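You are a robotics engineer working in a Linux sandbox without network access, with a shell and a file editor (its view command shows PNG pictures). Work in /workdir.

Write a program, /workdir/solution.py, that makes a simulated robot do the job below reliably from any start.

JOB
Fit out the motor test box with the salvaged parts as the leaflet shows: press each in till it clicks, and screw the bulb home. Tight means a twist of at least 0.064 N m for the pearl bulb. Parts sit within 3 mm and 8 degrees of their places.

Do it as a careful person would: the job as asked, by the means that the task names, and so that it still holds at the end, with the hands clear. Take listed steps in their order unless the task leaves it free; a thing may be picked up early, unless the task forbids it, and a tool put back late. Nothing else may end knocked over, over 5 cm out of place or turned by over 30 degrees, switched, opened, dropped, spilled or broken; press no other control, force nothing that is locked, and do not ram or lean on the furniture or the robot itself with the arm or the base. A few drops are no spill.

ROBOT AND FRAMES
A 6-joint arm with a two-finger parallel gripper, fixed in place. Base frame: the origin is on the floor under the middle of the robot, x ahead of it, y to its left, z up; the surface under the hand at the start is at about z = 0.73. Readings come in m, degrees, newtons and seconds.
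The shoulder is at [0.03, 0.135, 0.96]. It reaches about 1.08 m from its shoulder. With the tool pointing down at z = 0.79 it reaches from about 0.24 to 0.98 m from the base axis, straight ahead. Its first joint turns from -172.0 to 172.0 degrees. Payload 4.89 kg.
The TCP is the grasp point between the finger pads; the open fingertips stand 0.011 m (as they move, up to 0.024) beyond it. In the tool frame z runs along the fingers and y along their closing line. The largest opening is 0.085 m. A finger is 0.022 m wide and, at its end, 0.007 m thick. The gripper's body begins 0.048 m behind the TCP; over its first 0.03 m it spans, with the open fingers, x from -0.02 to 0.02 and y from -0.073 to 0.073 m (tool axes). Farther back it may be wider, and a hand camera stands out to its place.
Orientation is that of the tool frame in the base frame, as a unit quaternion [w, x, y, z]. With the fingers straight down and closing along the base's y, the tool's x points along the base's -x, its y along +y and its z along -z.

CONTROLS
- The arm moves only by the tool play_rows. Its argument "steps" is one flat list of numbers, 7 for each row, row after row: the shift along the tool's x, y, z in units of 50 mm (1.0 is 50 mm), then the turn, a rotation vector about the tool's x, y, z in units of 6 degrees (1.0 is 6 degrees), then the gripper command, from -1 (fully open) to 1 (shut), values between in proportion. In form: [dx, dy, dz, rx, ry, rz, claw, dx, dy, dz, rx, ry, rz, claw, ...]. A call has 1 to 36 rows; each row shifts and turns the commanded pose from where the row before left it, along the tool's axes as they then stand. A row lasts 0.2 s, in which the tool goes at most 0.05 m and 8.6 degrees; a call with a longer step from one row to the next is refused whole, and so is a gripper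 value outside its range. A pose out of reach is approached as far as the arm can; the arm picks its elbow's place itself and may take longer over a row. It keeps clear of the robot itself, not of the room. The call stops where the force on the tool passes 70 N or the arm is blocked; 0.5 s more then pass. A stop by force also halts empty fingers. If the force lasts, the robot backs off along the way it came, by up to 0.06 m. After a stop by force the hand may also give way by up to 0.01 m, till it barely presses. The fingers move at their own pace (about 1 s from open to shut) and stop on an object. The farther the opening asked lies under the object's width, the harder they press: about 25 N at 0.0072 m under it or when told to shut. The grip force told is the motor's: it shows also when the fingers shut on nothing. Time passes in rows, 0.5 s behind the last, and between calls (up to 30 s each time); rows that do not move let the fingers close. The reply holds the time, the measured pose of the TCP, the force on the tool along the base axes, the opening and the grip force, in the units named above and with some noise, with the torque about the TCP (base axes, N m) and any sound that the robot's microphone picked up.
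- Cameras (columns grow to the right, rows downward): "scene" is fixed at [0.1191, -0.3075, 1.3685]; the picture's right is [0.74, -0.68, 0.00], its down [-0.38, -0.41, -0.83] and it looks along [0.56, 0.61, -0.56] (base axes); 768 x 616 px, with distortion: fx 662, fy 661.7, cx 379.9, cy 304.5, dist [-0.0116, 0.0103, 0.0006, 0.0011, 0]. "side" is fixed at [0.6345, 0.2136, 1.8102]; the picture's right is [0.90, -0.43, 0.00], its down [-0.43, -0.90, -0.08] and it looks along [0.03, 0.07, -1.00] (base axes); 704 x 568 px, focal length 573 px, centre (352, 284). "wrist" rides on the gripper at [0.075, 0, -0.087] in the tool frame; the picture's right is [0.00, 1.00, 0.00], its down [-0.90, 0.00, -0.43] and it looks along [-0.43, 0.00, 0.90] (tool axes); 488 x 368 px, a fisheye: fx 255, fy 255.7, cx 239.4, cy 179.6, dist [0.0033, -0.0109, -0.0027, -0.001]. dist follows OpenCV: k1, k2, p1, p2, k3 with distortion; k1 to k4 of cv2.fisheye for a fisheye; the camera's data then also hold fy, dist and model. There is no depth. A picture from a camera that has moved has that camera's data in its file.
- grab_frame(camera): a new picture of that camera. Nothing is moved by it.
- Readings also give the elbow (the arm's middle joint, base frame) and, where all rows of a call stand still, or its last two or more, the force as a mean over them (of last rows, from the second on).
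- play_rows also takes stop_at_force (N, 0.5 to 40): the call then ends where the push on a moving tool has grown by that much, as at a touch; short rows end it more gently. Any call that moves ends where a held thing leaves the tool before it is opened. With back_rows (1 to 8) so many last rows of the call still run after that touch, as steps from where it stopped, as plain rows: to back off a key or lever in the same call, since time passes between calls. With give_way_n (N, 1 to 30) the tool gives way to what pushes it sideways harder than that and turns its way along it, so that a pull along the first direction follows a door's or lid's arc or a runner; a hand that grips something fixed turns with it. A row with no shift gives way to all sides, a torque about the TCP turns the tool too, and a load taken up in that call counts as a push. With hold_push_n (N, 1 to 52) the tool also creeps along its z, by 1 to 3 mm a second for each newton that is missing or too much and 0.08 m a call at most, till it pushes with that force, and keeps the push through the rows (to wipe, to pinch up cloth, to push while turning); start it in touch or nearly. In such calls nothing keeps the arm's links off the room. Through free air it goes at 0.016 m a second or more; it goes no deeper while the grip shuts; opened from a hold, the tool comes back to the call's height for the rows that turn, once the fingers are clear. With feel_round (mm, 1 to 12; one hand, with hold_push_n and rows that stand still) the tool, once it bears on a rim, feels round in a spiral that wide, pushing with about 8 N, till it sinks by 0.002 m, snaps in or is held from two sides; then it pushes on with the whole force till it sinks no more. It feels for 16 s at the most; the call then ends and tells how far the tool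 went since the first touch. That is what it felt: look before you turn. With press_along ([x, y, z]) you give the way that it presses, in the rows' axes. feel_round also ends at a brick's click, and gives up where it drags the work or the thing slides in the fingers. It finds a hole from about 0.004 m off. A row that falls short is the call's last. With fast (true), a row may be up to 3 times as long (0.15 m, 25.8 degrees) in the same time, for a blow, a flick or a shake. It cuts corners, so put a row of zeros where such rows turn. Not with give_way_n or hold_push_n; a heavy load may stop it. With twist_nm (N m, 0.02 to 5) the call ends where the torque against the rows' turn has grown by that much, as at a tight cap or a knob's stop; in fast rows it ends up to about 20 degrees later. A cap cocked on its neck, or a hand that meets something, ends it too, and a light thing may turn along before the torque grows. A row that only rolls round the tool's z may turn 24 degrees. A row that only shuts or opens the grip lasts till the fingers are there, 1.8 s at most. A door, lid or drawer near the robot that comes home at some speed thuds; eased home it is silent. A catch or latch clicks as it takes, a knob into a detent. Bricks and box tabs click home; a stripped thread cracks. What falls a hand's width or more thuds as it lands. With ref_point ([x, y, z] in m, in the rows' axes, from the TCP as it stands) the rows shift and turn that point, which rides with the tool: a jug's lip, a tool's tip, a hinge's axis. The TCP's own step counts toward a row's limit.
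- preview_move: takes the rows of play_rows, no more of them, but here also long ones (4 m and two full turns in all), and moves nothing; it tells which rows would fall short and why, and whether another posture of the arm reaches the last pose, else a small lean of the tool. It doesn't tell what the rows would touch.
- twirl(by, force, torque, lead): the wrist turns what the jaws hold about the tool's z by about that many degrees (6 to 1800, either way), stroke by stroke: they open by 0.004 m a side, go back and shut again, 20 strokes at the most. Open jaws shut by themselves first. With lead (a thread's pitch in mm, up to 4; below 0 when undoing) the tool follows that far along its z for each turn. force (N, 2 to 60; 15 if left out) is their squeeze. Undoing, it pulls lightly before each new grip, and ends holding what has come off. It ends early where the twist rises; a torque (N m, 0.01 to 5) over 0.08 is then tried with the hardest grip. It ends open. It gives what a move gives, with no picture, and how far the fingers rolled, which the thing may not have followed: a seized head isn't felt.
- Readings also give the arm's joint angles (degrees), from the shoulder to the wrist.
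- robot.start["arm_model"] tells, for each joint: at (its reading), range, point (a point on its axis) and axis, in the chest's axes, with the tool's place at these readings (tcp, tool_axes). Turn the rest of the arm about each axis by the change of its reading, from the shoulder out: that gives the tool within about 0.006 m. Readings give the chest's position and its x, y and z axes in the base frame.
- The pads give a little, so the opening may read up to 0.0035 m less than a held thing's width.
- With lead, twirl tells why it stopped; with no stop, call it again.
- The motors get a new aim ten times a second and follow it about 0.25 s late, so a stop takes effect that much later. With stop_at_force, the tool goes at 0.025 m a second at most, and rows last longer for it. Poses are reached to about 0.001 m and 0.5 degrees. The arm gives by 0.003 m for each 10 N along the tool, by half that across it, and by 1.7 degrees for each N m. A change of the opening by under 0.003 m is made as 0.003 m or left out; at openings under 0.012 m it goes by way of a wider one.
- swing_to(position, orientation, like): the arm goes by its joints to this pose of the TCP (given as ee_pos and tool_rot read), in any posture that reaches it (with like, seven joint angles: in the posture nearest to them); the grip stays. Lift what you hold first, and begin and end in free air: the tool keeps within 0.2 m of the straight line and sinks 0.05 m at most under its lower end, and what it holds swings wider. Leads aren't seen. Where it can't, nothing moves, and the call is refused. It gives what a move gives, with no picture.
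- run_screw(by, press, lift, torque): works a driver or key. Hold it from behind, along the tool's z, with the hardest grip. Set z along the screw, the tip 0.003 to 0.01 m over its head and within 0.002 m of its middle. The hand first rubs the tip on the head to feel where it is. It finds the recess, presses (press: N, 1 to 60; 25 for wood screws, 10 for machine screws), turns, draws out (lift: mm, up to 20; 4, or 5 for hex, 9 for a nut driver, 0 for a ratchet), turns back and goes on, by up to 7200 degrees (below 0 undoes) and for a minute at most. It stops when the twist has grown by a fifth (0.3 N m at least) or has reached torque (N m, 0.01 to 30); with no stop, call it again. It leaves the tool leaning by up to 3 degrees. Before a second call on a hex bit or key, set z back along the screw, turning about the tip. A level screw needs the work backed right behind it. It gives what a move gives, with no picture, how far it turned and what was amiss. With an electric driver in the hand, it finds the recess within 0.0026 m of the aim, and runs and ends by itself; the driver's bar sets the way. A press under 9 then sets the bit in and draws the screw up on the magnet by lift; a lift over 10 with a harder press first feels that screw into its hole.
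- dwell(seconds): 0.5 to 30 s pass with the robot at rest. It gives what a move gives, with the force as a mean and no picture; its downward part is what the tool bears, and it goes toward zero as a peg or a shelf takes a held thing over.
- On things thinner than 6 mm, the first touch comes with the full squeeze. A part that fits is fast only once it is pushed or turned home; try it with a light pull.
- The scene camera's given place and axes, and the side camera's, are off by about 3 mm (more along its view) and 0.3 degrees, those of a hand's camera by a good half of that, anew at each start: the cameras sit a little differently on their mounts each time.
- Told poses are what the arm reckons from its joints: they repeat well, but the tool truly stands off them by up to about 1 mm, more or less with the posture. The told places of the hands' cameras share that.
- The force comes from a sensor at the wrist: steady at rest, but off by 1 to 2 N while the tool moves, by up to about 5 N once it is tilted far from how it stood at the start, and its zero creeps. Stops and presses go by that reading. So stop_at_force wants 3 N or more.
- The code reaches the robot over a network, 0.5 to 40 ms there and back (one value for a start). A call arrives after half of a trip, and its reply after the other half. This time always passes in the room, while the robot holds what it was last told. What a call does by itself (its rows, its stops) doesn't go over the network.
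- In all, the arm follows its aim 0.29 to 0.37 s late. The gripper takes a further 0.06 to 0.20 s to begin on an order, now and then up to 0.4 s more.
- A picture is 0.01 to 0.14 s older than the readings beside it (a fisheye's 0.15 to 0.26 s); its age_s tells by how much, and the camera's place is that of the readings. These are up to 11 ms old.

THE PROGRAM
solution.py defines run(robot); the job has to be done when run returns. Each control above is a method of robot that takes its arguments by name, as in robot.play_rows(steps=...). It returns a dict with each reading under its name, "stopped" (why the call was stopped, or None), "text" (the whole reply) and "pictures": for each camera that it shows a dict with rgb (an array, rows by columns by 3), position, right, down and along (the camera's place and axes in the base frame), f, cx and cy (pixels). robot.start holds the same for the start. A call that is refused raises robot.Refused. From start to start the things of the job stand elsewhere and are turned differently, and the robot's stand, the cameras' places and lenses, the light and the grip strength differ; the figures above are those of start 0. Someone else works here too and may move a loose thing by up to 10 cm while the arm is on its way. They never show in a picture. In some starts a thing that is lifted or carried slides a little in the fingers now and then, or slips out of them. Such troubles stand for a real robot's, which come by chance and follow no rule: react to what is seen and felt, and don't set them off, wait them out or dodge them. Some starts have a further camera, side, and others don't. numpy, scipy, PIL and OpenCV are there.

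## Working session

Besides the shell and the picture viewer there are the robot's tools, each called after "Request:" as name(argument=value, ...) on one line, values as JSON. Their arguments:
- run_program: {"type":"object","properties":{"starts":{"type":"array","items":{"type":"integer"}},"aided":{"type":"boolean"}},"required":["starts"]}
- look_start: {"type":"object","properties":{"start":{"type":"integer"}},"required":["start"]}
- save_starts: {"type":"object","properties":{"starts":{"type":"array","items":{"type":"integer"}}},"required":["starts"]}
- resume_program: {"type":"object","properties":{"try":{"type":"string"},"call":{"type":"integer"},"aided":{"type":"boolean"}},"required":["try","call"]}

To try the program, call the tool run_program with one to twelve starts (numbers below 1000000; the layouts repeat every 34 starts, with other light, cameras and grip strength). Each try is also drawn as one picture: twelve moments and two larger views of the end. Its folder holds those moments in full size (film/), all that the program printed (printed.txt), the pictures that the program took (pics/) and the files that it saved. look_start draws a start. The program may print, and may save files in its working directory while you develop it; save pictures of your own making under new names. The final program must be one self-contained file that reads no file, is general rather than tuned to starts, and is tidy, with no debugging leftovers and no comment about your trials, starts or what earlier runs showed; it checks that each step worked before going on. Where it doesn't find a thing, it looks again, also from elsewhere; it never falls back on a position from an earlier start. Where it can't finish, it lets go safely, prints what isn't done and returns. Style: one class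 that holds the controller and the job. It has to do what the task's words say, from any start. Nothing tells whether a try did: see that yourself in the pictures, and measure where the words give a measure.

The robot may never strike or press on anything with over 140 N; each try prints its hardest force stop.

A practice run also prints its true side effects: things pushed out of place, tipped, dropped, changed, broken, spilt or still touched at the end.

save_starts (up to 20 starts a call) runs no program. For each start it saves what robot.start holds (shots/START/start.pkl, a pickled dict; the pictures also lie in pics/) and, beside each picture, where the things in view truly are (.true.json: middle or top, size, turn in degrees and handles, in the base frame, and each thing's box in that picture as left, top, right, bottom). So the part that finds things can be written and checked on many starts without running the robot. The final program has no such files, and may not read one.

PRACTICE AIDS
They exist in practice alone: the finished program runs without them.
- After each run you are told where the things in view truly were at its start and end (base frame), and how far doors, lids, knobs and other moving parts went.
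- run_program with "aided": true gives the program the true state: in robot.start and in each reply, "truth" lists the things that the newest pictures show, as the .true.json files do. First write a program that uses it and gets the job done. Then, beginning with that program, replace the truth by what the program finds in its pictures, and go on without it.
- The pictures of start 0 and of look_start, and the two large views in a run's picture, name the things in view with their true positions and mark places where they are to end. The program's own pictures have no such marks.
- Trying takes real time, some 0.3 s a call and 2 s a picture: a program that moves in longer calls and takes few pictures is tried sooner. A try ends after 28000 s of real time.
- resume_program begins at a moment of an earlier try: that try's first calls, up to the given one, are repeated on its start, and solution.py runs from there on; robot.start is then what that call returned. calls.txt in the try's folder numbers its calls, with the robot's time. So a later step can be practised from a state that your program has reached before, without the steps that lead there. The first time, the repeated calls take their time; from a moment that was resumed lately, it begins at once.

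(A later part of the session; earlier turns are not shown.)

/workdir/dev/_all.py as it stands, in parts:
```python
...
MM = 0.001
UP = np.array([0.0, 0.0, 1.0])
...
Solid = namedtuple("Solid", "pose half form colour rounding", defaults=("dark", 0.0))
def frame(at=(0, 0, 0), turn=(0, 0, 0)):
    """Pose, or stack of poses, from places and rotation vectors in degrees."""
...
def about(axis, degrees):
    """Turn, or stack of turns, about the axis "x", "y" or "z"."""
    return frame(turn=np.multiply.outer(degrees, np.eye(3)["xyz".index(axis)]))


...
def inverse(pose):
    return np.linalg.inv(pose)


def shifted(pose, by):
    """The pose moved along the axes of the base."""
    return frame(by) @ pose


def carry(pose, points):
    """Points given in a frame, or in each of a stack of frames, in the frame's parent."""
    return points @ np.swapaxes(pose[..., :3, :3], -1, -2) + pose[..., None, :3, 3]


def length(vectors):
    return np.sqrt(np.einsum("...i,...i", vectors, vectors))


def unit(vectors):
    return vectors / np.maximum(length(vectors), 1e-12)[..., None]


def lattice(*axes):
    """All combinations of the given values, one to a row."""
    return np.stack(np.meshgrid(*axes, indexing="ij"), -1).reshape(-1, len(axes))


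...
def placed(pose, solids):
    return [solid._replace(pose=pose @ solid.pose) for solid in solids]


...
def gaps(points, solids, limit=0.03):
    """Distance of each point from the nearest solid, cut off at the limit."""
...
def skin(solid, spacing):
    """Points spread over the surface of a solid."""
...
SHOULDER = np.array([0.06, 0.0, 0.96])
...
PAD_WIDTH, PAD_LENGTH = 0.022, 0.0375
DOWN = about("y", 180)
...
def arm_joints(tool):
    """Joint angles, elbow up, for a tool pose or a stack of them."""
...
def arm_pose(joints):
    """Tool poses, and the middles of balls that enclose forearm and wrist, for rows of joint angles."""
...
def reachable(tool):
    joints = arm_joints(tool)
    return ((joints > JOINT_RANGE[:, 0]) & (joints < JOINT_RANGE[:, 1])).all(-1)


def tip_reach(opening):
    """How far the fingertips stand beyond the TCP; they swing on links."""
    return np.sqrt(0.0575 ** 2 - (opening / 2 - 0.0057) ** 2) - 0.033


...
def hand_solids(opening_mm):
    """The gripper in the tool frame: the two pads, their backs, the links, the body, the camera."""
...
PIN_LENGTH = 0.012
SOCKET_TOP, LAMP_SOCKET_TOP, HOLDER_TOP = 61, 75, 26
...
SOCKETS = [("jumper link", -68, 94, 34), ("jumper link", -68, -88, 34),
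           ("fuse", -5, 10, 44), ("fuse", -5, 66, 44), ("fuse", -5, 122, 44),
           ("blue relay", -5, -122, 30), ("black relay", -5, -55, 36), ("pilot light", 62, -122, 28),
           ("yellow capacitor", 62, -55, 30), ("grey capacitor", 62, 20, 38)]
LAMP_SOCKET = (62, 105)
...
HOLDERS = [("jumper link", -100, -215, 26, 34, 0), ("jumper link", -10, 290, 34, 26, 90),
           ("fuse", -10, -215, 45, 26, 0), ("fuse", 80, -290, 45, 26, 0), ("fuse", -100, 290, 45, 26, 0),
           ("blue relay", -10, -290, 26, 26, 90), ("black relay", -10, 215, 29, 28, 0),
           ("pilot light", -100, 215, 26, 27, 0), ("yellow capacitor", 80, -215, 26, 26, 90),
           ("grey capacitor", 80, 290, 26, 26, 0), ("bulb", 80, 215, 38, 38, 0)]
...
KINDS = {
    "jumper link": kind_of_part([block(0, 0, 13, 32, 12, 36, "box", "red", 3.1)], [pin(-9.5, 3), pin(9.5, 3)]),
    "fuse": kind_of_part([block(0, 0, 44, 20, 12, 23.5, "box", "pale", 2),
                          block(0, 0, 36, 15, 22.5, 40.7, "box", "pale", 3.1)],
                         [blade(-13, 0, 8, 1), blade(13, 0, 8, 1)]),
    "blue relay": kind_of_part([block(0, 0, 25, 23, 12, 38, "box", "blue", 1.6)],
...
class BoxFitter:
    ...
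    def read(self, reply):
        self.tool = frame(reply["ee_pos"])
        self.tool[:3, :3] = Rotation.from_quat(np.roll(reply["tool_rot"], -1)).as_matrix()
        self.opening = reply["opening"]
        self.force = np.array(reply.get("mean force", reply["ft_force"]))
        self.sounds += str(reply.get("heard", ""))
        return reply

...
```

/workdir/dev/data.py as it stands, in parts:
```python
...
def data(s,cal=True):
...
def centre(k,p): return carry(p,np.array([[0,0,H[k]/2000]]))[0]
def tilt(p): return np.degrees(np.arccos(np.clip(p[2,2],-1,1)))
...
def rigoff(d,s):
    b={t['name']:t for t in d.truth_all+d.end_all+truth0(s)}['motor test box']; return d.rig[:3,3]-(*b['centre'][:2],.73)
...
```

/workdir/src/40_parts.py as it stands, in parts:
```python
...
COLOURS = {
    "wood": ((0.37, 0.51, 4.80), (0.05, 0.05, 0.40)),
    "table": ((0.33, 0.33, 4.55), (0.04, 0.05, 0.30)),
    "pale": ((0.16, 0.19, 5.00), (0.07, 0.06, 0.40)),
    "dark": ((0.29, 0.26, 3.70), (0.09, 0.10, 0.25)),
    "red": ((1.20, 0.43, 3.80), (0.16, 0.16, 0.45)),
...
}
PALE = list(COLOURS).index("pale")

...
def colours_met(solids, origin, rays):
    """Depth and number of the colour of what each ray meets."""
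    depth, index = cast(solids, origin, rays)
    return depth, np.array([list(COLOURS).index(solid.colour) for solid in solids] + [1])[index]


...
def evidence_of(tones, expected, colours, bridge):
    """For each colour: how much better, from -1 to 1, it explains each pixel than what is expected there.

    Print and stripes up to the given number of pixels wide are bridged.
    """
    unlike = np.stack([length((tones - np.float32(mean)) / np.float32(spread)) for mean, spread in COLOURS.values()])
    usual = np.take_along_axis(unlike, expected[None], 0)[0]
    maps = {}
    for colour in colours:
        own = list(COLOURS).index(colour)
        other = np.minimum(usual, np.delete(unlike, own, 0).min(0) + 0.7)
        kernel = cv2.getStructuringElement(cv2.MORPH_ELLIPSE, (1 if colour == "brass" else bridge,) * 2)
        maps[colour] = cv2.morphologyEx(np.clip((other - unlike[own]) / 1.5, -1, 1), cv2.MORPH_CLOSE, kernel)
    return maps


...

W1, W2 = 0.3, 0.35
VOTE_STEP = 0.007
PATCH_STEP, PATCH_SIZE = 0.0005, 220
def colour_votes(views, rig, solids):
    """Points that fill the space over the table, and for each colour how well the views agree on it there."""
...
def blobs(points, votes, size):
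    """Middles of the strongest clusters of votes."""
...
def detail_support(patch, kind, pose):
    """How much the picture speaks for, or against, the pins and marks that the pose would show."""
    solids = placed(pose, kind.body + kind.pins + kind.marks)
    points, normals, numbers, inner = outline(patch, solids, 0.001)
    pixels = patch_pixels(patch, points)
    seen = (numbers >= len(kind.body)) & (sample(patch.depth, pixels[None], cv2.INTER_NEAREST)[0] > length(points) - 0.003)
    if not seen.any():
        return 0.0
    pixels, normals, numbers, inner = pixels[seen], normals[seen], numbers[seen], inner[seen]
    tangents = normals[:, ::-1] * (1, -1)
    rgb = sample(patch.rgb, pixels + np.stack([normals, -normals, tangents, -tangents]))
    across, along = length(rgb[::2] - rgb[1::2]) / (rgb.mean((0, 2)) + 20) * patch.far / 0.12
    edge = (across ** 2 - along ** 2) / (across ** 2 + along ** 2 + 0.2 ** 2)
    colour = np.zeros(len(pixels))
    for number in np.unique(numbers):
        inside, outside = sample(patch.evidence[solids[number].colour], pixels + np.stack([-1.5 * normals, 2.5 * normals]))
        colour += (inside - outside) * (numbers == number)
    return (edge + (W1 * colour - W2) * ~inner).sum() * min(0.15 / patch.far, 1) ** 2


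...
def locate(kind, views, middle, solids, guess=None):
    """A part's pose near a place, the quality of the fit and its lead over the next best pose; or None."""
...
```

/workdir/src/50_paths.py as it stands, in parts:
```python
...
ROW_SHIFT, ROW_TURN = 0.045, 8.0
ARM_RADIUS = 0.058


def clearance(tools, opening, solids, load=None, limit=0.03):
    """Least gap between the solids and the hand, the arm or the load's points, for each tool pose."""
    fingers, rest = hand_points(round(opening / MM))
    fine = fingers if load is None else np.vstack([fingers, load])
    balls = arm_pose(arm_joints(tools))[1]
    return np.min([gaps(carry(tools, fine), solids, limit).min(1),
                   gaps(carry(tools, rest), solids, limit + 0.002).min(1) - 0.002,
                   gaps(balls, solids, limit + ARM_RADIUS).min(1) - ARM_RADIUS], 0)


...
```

View /workdir/pics/a.png

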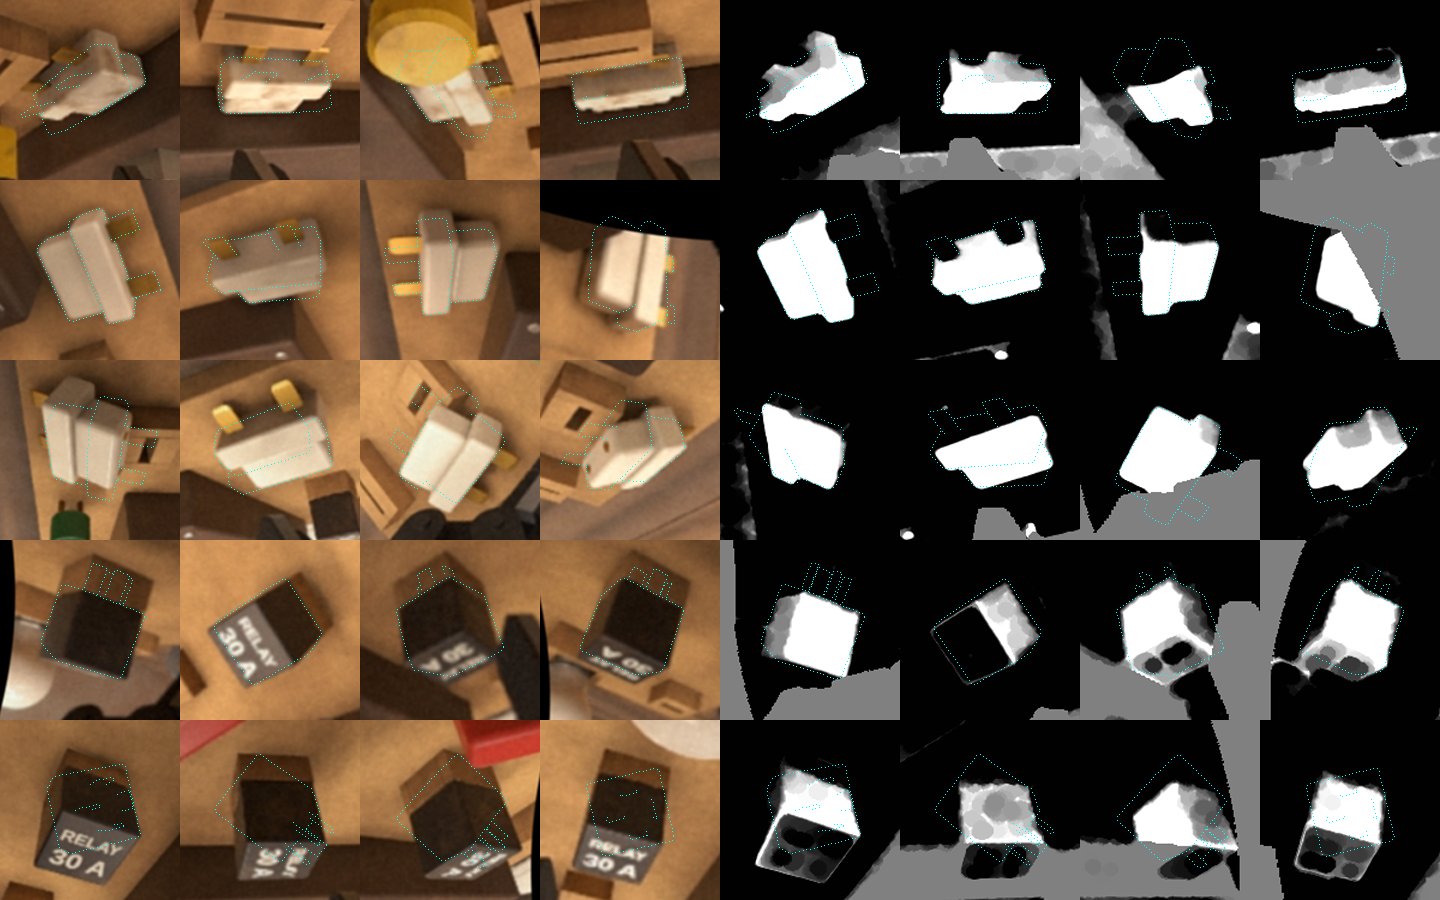

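```bash
cd /workdir && export OMP_NUM_THREADS=1 OPENBLAS_NUM_THREADS=1; python3 - <<'E'
p='src/40_parts.py'; s=open(p).read()
s=s.replace('''    maps = {}
    for colour in colours:
        own''','''    unlike[TABLE] += 3 * (expected == WOOD)
    maps = {}
    for colour in colours:
        own''')
s=s.replace('PALE = list(COLOURS).index("pale")','WOOD, TABLE, PALE = range(3)').replace('+ [1])[index]','+ [TABLE])[index]')
s=s.replace('"dark": ((0.29, 0.26, 3.70), (0.09, 0.10, 0.25))','"dark": ((0.28, 0.25, 3.80), (0.09, 0.10, 0.32))')
s+='''def survey(names, views, rig, solids):
    """Find as many of the named parts as the views show beside the known solids: (name, fit) for each."""
    points, votes = colour_votes(views, rig, solids)
    found = []
    for name in sorted(names, key=lambda name: (KINDS[name].colour in ("pale", "dark"), -KINDS[name].middle[2])):
        kind, fits = KINDS[name], []
        for middle, _ in blobs(points, votes[kind.colour], 0.028):
            fits += filter(None, [locate(kind, views, middle, solids)])
            if fits and fits[-1].quality > GOOD_FIT:
                break
        best = max(fits, key=lambda fit: fit.quality, default=None)
        if best and best.quality > POOR_FIT:
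            found.append((name, best))
            solids = solids + placed(best.pose, kind.body)
            votes[kind.colour] *= gaps(points, solids[-len(kind.body):]) > 0.007
    return found


'''
s=s.replace("VOTE_STEP = 0.007","GOOD_FIT, POOR_FIT = 0.45, 0.2\nVOTE_STEP = 0.007")
open(p,'w').write(s)
E
python3 dev/t17.py fus,bla
cat > dev/t19.py <<'E'
from data import *
from multiprocessing import Pool
R0=pickle.load(open('dev/fit2.pkl','rb'))
def one(s):
    d=data(s); off=rigoff(d,s); t0=time.time(); log=[]; old=locate
    def spy(kind,*a):
        f=old(kind,*a); n=[k for k in KINDS if KINDS[k] is kind][0]
        if f: log.append((s,n,min(length(centre(n,f.pose)-t['centre']-off) for t in d.truth if t['kind']==n)*1000,f.quality,f.found,f))
        return f
    S.locate=spy; F=survey([t['kind'] for t in d.truth],d.views[:d.marks[0]],d.rig,d.fixed); S.locate=old
    return [l[:5]+(any(l[5] is f for _,f in F),) for l in log],time.time()-t0
if __name__=='__main__':
    R=Pool(2).map(one,range(34),1); print('time',np.mean([r[1] for r in R]),max(r[1] for r in R)); R=sum([r[0] for r in R],[])
    for k in KINDS:
        g=[r for r in R if r[1]==k and r[2]<3]; b=[r for r in R if r[1]==k and r[2]>20]
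        print(k,len([r for r in g if r[5]]),'good q',np.percentile([r[3] for r in g],[0,10,50]).round(2),'found',np.percentile([r[4] for r in g],[0,10,50]).round(0),'false',len(b),[(round(float(r[3]),2),int(r[4])) for r in sorted(b,key=lambda r:-r[3])[:4]],'| chosen bad',[(r[0],int(r[2]),round(float(r[3]),2)) for r in R if r[1]==k and r[2]>=3 and r[5]])
E
time python3 dev/t19.py
```

```text
fuse 102 102 t 0.4 e [-0.04 -0.11  0.64] [0.38 0.34 0.32] tilt 0.42 yaw 0.30 q [0.54 0.58 0.63] lead [100. 100. 100. 100.]
    
black relay 33 33 t 0.7 e [-0.04 -0.04  0.04] [0.24 0.27 0.33] tilt 0.35 yaw 0.46 q [0.5  0.56 0.62] lead [ 32.5  94.9 100.  100. ]
    
time 11.24121197532205 16.79389238357544
jumper link 66 good q [0.39 0.43 0.49] found [20. 27. 38.] false 8 [(0.32, 23), (0.28, 18), (0.26, 13), (0.24, 10)] | chosen bad [(2, 7, 0.31), (18, 4, 0.35)]
fuse 100 good q [0.39 0.43 0.5 ] found [28. 45. 66.] false 45 [(0.29, 35), (0.28, 33), (0.26, 26), (0.25, 33)] | chosen bad [(6, 10, 0.3), (25, 3, 0.34)]
blue relay 34 good q [0.39 0.45 0.5 ] found [33. 37. 47.] false 6 [(0.24, 9), (0.23, 10), (0.22, 10), (0.21, 7)] | chosen bad []
black relay 32 good q [0.44 0.48 0.52] found [51. 61. 69.] false 14 [(0.22, 10), (0.22, 10), (0.22, 11), (0.21, 10)] | chosen bad [(1, 5, 0.26), (25, 16, 0.21)]
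pilot light 34 good q [0.43 0.47 0.51] found [25. 28. 47.] false 1 [(0.27, 16)] | chosen bad []
yellow capacitor 34 good q [0.39 0.44 0.46] found [44. 45. 53.] false 2 [(0.23, 16), (0.23, 14)] | chosen bad []
grey capacitor 34 good q [0.43 0.45 0.5 ] found [28. 38. 53.] false 58 [(0.29, 36), (0.28, 21), (0.28, 35), (0.28, 34)] | chosen bad []
bulb 34 good q [0.42 0.49 0.53] found [47. 63. 81.] false 38 [(0.26, 38), (0.25, 24), (0.24, 40), (0.24, 35)] | chosen bad []
real	3m15.176s
user	6m21.564s
sys	0m0.989s
```

```bash
cd /workdir
export OMP_NUM_THREADS=1 OPENBLAS_NUM_THREADS=1; python3 - <<'E'
p='src/40_parts.py'; s=open(p).read()
s=s.replace("GOOD_FIT, POOR_FIT = 0.45, 0.2","GOOD_FIT, POOR_FIT = 0.38, 0.18").replace("W1, W2 = 0.3, 0.35\n","").replace("W1 * colour - W2","0.3 * colour - 0.35")
open(p,'w').write(s)
p='src/50_paths.py'; s=open(p).read()
s=s.replace('''    balls = arm_pose(arm_joints(tools))[1]
    return np.min([gaps(carry(tools, fine), solids, limit).min(1),
''','''    balls = arm_pose(arm_joints(tools))[1]
    corners = np.vstack([carry(solid.pose, CORNERS[solid.form] * solid.half) for solid in solids])
    return np.min([gaps(carry(tools, fine), solids, limit).min(1),
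                   gaps(carry(inverse(tools), corners), hand_solids(round(opening / MM)), limit).min(1),
''').replace('''ARM_RADIUS = 0.058
''','''ARM_RADIUS = 0.058
CORNERS = {form: skin(Solid(frame(), np.ones(3), form), 2) for form in ("box", "rod", "ball")}
''')
open(p,'w').write(s)
E
cat > src/60_grasps.py <<'E'
# ---------------------------------------------------------------- grasps

HOVER = 0.04
LEAST_GAP = 0.001
FINGER_PLAY = 0.006


def rounded_skin(solid, spacing):
    """Points spread over a solid's surface, with its edges rounded off."""
    points = skin(solid._replace(pose=frame()), spacing)
    core = np.clip(points, solid.rounding - solid.half, solid.half - solid.rounding)
    if solid.form != "box":
        core[:, :2] = unit(points[:, :2]) * np.minimum(length(points[:, :2]), solid.half[0] - solid.rounding)[:, None]
    return carry(solid.pose, core + unit(points - core) * solid.rounding)


def pad_contacts(points, tips):
    """For pads that come along y with their tips at the given (x, z): the y at which each one stops, and
    the middle and the radius of the patch that it touches."""
    points = points[points[:, 1] > points[:, 1].max() - 0.0045]
    aside, beyond = np.abs(points[:, 0] - tips[:, :1]), points[:, 2] - tips[:, 1:]
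    stop = np.where((aside < PAD_WIDTH / 2 + 0.002) & (beyond < 0.002), points[:, 1], 0).max(1)
    touch = ((aside < PAD_WIDTH / 2 - 0.001) & (beyond < -0.001) & (beyond > -PAD_LENGTH)
             & (points[:, 1] > stop[:, None] - 0.0003))
    count = touch.sum(1) + 1e-9
    middle = touch @ points / count[:, None]
    spread = np.sqrt(np.abs(touch @ length(points) ** 2 / count - length(middle) ** 2))
    return stop, middle, spread * (count > 5)


@lru_cache(maxsize=None)
def grasps_of(name):
    """All ways to hold a part: the tool in the part's frame, the width, and how good each is for carrying
    and for pressing the part in."""
    kind, rows = KINDS[name], []
    surface = np.vstack([rounded_skin(solid, 0.0013) for solid in kind.bulk])
    tips = lattice(np.arange(-15, 16, 2.5), np.arange(-6, 23, 2)) * MM
    sides = [(frame(), about("z", np.arange(0, 360, 15 if kind.round else 180)))]
    if not kind.round:
        sides.append((about("z", 90), about("z", [0, 180])))
    if not kind.screws:
        sides += [(about("x", way), about("z", [0])) for way in (-90, 90)]
    for (side, copies), lean in product(sides, np.arange(-180, 180, 7.5)):
        centred = frame(kind.middle) @ side @ DOWN @ about("y", lean)
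        points = carry(inverse(centred), surface)
        (left, left_at, left_spread), (right, right_at, right_spread) = (
            pad_contacts(points * (1, way, 1), tips) for way in (1, -1))
        width, spread = left + right, np.minimum(left_spread, right_spread)
        contact = (left_at + right_at * (1, -1, 1)) / 2
        held_at = carry(centred, contact)
        carrying = (np.tanh(spread / 0.005) - 8 * length(contact[:, ::2] - tips + (0, 0.012))
                    - 8 * length(held_at - kind.middle) - 0.3 * abs(centred[2, 1]))
        pressing = carrying + 50 * spread - 50 * length(held_at[:, :2]) - 8 * held_at[:, 2]
        tools = centred @ frame(np.column_stack([tips[:, 0], (left - right) / 2, tips[:, 1] - tip_reach(width)]))
        good = ((spread > 0.002) & (length((left_at - right_at)[:, ::2]) < 0.002)
                & (tips[:, 1] - points[:, 2].min() < 0.05))
        rows += [(copy @ tools[good], width[good], carrying[good], pressing[good]) for copy in copies]
    tools, width, carrying, pressing = map(np.concatenate, zip(*rows))
    return SimpleNamespace(tools=tools, width=np.round(width, 3), carrying=carrying, pressing=pressing)


def above(tools, height):
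    """The poses moved upwards, but at right angles to the closing line, so that the fingers slide off a part."""
    closing = tools[..., :3, 1]
    return shifted(tools, height * unit(UP - closing * closing[..., 2:]))


def tightness(gap):
    return np.where(gap > LEAST_GAP, 0.8 * np.exp(-np.abs(gap) / 0.0015), np.inf)


def station(name, pose, solids, role="now"):
    """A pose of a part, with a first and hopeful rating of each grasp there."""
    grasps = grasps_of(name)
    lean = np.degrees(np.arccos(np.clip(-grasps.tools[:, :3, 2] @ pose[2, :3], -1, 1)))
    gap, stretch = np.zeros((2, len(lean)))
    some = np.flatnonzero((lean < 66) & (np.abs(grasps.tools[:, :3, 1] @ pose[2, :3]) < 0.75))
    tools = pose @ grasps.tools[some]
    stretch[some] = np.maximum(1 - np.degrees(arm_joints(tools)[:, 2]) / 32, 0)
    gap[some] = reachable(tools) * 0.008
    for pieces, margin in ((slice(0, 2), 0), (slice(-3, None), 0.003)):
        for width in np.unique(grasps.width[gap > LEAST_GAP]):
            some = (gap > LEAST_GAP) & (grasps.width == width)
            corners = np.vstack([skin(solid, 1) for solid in hand_solids(round(width / MM))[pieces]])
            gap[some] = np.minimum(gap[some], gaps(carry(pose @ grasps.tools[some], corners), solids, 0.012).min(1) - margin)
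    cost = 0.1 * lean / 45 + 0.1 * (lean / 45) ** 4 + 0.6 * stretch
    return SimpleNamespace(name=name, pose=pose, solids=solids, role=role, cost=np.float32(cost),
                           ease=np.float32(-cost - tightness(gap)), checked=gap <= LEAST_GAP)


def check_grasps(place, numbers):
    """Rate some grasps at a station in full: hand and arm, shut and open, and on the way in and out."""
    grasps = grasps_of(place.name)
    numbers = numbers[~place.checked[numbers]]
    place.checked[numbers] = True
    for width in np.unique(grasps.width[numbers]):
        for play, height in ((FINGER_PLAY, 0), (0, 0), (FINGER_PLAY, 0.015), (FINGER_PLAY, HOVER)):
            some = numbers[(grasps.width[numbers] == width) & np.isfinite(place.ease[numbers])]
            if len(some):
                tools = above(place.pose @ grasps.tools[some], height)
                gap = clearance(tools, width + play, place.solids, limit=0.008) * reachable(tools)
                place.ease[some] = np.minimum(place.ease[some], -place.cost[some] - tightness(gap))


def transfer(source, target):
    """The best grasp that takes a part from one station to another, or None."""
    grasps = grasps_of(source.name)
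    while True:
        worth = (grasps.pressing if target.role == "socket" else grasps.carrying) + source.ease + target.ease
        best = worth.argmax()
        if not np.isfinite(worth[best]):
            return None
        if source.checked[best] and target.checked[best]:
            return SimpleNamespace(worth=worth[best], grasp=grasps.tools[best], width=grasps.width[best], target=target)
        numbers = np.flatnonzero(np.isfinite(worth) & ~(source.checked & target.checked))
        numbers = numbers[np.argsort(-worth[numbers])[:40]]
        check_grasps(source, numbers)
        check_grasps(target, numbers[np.isfinite(source.ease[numbers])])


def best_transfer(source, targets):
    return max(filter(None, (transfer(source, target) for target in targets)),
               key=lambda move: move.worth, default=None)


def socket_poses(name, rig):
    """The poses of a part that is home in each of its sockets; for the bulb, where its thread begins."""
    if KINDS[name].screws:
        return [rig @ frame(np.array([*LAMP_SOCKET, LAMP_SOCKET_TOP - 14]) * MM)]
    return [rig @ frame((x * MM, y * MM, SOCKET_TOP * MM - PIN_LENGTH)) for kind, x, y, _ in SOCKETS if kind == name]


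def holder_poses(name, rig):
    """The poses of a part that stands in each of its holders on the board."""
    foot = 12 if KINDS[name].screws else 14
    return [rig @ frame(np.array([x, y, foot]) * MM, (0, 0, turn)) for kind, x, y, _, _, turn in HOLDERS if kind == name]


def resting_poses(kind):
    """The ways in which a part rests firmly on a flat top."""
    if kind.round:
        turns = about("x", 90 - 14 * kind.screws) @ about("z", [0] if kind.screws else np.arange(0, 360, 60))
    elif kind.label:
        turns = np.vstack([[frame()], about("x", 90) @ about("z", [0, 90, 180, 270])])
    else:
        turns = about("x", [-98, 98]) if len(kind.body) > 1 else about("y", [-90, 90])
    poses = turns @ frame(-kind.middle)
    return shifted(poses, -np.outer(carry(poses, kind.points)[..., 2].min(1), UP))


def free_spots(rig, solids):
    """A few roomy places on the table round the board."""
    spots = carry(rig, np.vstack([lattice([-0.225], np.arange(-0.36, 0.37, 0.06), [0]),
                                  lattice(np.arange(-0.14, 0.1, 0.06), [-0.4, 0.4], [0])]))
    room = gaps(spots + 0.02 * UP, [solid for solid in solids if solid.half.max() < 0.3], 0.14)
    worth = np.where(room > 0.05, room - 0.4 * np.abs(length(spots - SHOULDER) - 0.66), -np.inf)
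    chosen = []
    while len(chosen) < 3 and np.isfinite(worth.max()):
        chosen.append(spots[worth.argmax()])
        worth[length(spots - chosen[-1]) < 0.15] = -np.inf
    return chosen


def stands(name, rig, solids):
    """Stations where a part can be put down for a new grip, the most useful first."""
    kind = KINDS[name]
    poses = [pose @ about("z", spin) for pose in holder_poses(name, rig) for spin in range(0, 360, 45 if kind.screws else 180)]
    if kind.round and not kind.screws:
        poses = [*holder_poses("black relay", rig)[0] @ about("z", np.arange(0, 360, 30))] + poses
    loose = [solid for solid in solids if solid.colour != "wood"]
    for pose in poses:
        if gaps(carry(shifted(pose, np.outer((0, 0.02, 0.04), UP)), kind.points), loose).min() > 0.002:
            yield station(name, pose, solids, "holder")
    for spot, rest, spin in product(free_spots(rig, solids), resting_poses(kind), range(0, 360, 45)):
        yield station(name, frame(spot, (0, 0, spin)) @ rest, solids, "table")


def plan_move(name, pose, sockets, rig, solids):
    """The next move of a part: into a socket, or to a stand from which it gets there better; or None."""
    kind = KINDS[name]
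    source = station(name, pose, solids)
    if transfer(source, source) is None:
        return None
    spins = range(0, 360, 360 if kind.label else 45 if kind.screws else 180)
    goals = [station(name, socket @ about("z", spin), solids, "socket") for socket in sockets for spin in spins]
    best = best_transfer(source, goals)
    enough = 0.0 if kind.screws else 0.2
    for stand in stands(name, rig, solids):
        if best and best.worth > enough:
            break
        enough -= 0.01
        move = transfer(source, stand)
        if move and length(stand.pose[:3, 3] - pose[:3, 3]) > 0.01:
            onward = best_transfer(stand, goals)
            move.worth = min(move.worth + 0.3, onward.worth) - 0.25 if onward else move.worth - 3
            best = move if best is None or move.worth > best.worth else best
    return best


E
cat > dev/t20.py <<'E'
from data import *
from multiprocessing import Pool
R0=pickle.load(open('dev/fit2.pkl','rb'))
def one(s):
    d=data(s); rs=[dict(r) for r in R0 if r['s']==s]; line=''; t0=time.time()
    for name in KINDS:
        todo=[r for r in rs if r['kind']==name]; socks=socket_poses(name,d.rig)
        for r in todo:
            line+=' '+name[:3]
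            for step in range(3):
                sol=d.fixed+[x for o in rs if o is not r for x in placed(o['pose'],KINDS[o['kind']].bulk)]
                m=plan_move(name,r['pose'],socks,d.rig,sol)
                if m is None: line+='!NONE'; r['pose']=socks.pop(0); break
                a,b=180-tilt(r['pose']@m.grasp),180-tilt(m.target.pose@m.grasp); r['pose']=m.target.pose
                line+=('' if m.target.role=='socket' else '>'+m.target.role.upper())+'%d'%(m.worth*10)+('(%d,%d)'%(a,b) if len(sys.argv)>1 else '')
                if m.target.role=='socket': socks=[p for p in socks if length(p[:3,3]-r['pose'][:3,3])>.01]; break
                line+='>'
    return '%d %.0fs'%(s,time.time()-t0)+line
if __name__=='__main__':
    for n in KINDS:
        t0=time.time(); g=grasps_of(n); print(n,len(g.tools),np.unique(g.width),g.carrying.max().round(2),g.pressing.max().round(2),'%.1f'%(time.time()-t0))
    print('\n'.join(Pool(2).map(one,list(map(int,sys.argv[1:])) or range(34),1)))
E
python3 dev/t17.py > /dev/null; time python3 dev/t20.py 1 2 3 5
```

```text
jumper link 36108 [0.013 0.032 0.036] 0.93 1.24 0.5
fuse 32525 [0.015 0.02  0.036 0.041 0.044] 0.88 1.28 0.5
blue relay 44332 [0.023 0.025 0.038] 0.93 1.19 0.4
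black relay 42420 [0.029 0.04 ] 0.94 1.22 0.7
pilot light 135288 [0.024] 0.71 0.8 0.2
yellow capacitor 188067 [0.026 0.056] 0.92 1.22 0.4
grey capacitor 172512 [0.034 0.068] 0.92 1.15 0.6
bulb 85056 [0.045] 0.49 0.23 0.1
1 33s jum>TABLE-6(1,0)>>HOLDER-2(44,45)>9(0,0) jum10(0,0) fus>TABLE-11(5,6)>>HOLDER-4(45,52)>8(0,0) fus>TABLE-11(8,7)>>HOLDER-4(45,52)>8(0,0) fus>TABLE-11(45,37)>>HOLDER-4(45,52)>8(0,0) blu10(0,0) bla10(7,0) pil5(0,0) yel10(0,0) gre11(0,0) bul2(0,0)
2 17s jum>TABLE-6(1,0)>>HOLDER-1(52,37)>9(0,0) jum10(0,0) fus>HOLDER-4(45,52)>8(0,0) fus8(0,0) fus8(0,0) blu10(0,0) bla>TABLE0(0,0)>2(45,45) yel11(0,0) gre11(0,0) bul2(0,0)
3 35s jum>TABLE-6(0,0)>>HOLDER-1(52,37)>9(0,0) jum9(0,0) fus>HOLDER-5(38,59)>8(0,0) fus>HOLDER-4(38,59)>8(0,0) fus>TABLE-11(24,14)>>HOLDER-4(45,52)>8(0,0) blu10(0,0) bla10(0,0) pil>HOLDER-1(37,52)>4(0,0) yel10(0,0) gre>TABLE1(22,0)>4(45,45) bul2(0,0)
5 31s jum9(0,0) jum10(0,0) fus>TABLE-11(1,0)>>HOLDER-4(45,52)>7(0,0) fus>TABLE-11(1,0)>>HOLDER-4(45,52)>7(0,0) fus8(0,0) blu>TABLE0(30,59)>10(0,0) bla8(27,22) pil5(0,0) yel7(29,37) gre>TABLE0(48,29)>4(52,37) bul2(0,0)
real	1m8.306s
user	1m57.351s
sys	0m2.892s
```

```bash
cd /workdir && ls -la . src dev && wc -l src/*.py
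```

```text
.:
total 80
drwxr-xr-x  8 agent agent  4096 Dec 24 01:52 .
drwxr-xr-x 22 root  root   4096 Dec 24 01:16 ..
-rw-r--r--  1 agent agent   249 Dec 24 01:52 build.py
drwxr-xr-x  2 agent agent  4096 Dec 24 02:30 dev
drwxr-xr-x  2 agent agent  4096 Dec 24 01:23 pics
drwxr-xr-x 43 agent agent  4096 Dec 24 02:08 runs
drwxr-xr-x 36 agent agent  4096 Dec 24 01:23 shots
-rw-r--r--  1 agent agent 34936 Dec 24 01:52 solution.py
drwxr-xr-x  2 agent agent  4096 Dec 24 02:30 src
drwxr-xr-x  3 agent agent  4096 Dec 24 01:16 start0
-rw-r--r--  1 agent agent  1149 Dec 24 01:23 survey.py

dev:
total 3428
drwxr-xr-x 2 agent agent    4096 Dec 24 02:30 .
drwxr-xr-x 8 agent agent    4096 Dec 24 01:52 ..
-rw-r--r-- 1 agent agent   67431 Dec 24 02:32 _all.py
-rw-r--r-- 1 agent agent    3309 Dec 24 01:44 base.py
-rw-r--r-- 1 agent agent   12317 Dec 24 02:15 calib.pkl
-rw-r--r-- 1 agent agent    1780 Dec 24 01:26 cam.py
-rw-r--r-- 1 agent agent 2955192 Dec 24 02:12 cols.pkl
-rw-r--r-- 1 agent agent    2610 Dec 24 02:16 data.py
-rw-r--r-- 1 agent agent  190306 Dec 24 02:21 fit.pkl
-rw-r--r-- 1 agent agent  139968 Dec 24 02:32 fit2.pkl
-rw-r--r-- 1 agent agent     176 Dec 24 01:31 h0.npy
-rw-r--r-- 1 agent agent    2384 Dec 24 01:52 h_collect.py
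-rw-r--r-- 1 agent agent    1314 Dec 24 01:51 load.py
-rw-r--r-- 1 agent agent     608 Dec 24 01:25 mont.py
-rw-r--r-- 1 agent agent   11138 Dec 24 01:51 rigs.pkl
-rw-r--r-- 1 agent agent    1129 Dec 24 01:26 t1.py
-rw-r--r-- 1 agent agent     839 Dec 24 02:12 t10.py
-rw-r--r-- 1 agent agent     198 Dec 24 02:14 t11.py
-rw-r--r-- 1 agent agent     534 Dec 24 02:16 t12.py
-rw-r--r-- 1 agent agent    1640 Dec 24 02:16 t13.py
-rw-r--r-- 1 agent agent    1376 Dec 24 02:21 t14.py
-rw-r--r-- 1 agent agent    2843 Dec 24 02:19 t15.py
-rw-r--r-- 1 agent agent    3193 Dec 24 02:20 t16.py
-rw-r--r-- 1 agent agent    1738 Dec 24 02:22 t17.py
-rw-r--r-- 1 agent agent     605 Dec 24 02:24 t18.py
-rw-r--r-- 1 agent agent    1216 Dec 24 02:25 t19.py
-rw-r--r-- 1 agent agent     554 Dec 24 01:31 t2.py
-rw-r--r-- 1 agent agent    1341 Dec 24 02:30 t20.py
-rw-r--r-- 1 agent agent    2714 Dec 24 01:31 t3.py
-rw-r--r-- 1 agent agent     577 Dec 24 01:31 t4.py
-rw-r--r-- 1 agent agent     763 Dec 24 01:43 t5.py
-rw-r--r-- 1 agent agent     998 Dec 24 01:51 t6.py
-rw-r--r-- 1 agent agent    1156 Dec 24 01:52 t7.py
-rw-r--r-- 1 agent agent     525 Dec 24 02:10 t8.py
-rw-r--r-- 1 agent agent    1217 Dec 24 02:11 t9.py

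src:
total 88
drwxr-xr-x 2 agent agent  4096 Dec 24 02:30 .
drwxr-xr-x 8 agent agent  4096 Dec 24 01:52 ..
-rw-r--r-- 1 agent agent 10821 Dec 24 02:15 10_geometry.py
-rw-r--r-- 1 agent agent  4817 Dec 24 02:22 20_things.py
-rw-r--r-- 1 agent agent  7654 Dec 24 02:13 30_camera.py
-rw-r--r-- 1 agent agent 21453 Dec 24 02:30 40_parts.py
-rw-r--r-- 1 agent agent  4305 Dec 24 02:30 50_paths.py
-rw-r--r-- 1 agent agent 10440 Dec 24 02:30 60_grasps.py
-rw-r--r-- 1 agent agent  7941 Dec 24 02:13 70_control.py
  247 src/10_geometry.py
   79 src/20_things.py
  158 src/30_camera.py
  398 src/40_parts.py
   82 src/50_paths.py
  199 src/60_grasps.py
  155 src/70_control.py
 1318 total
```

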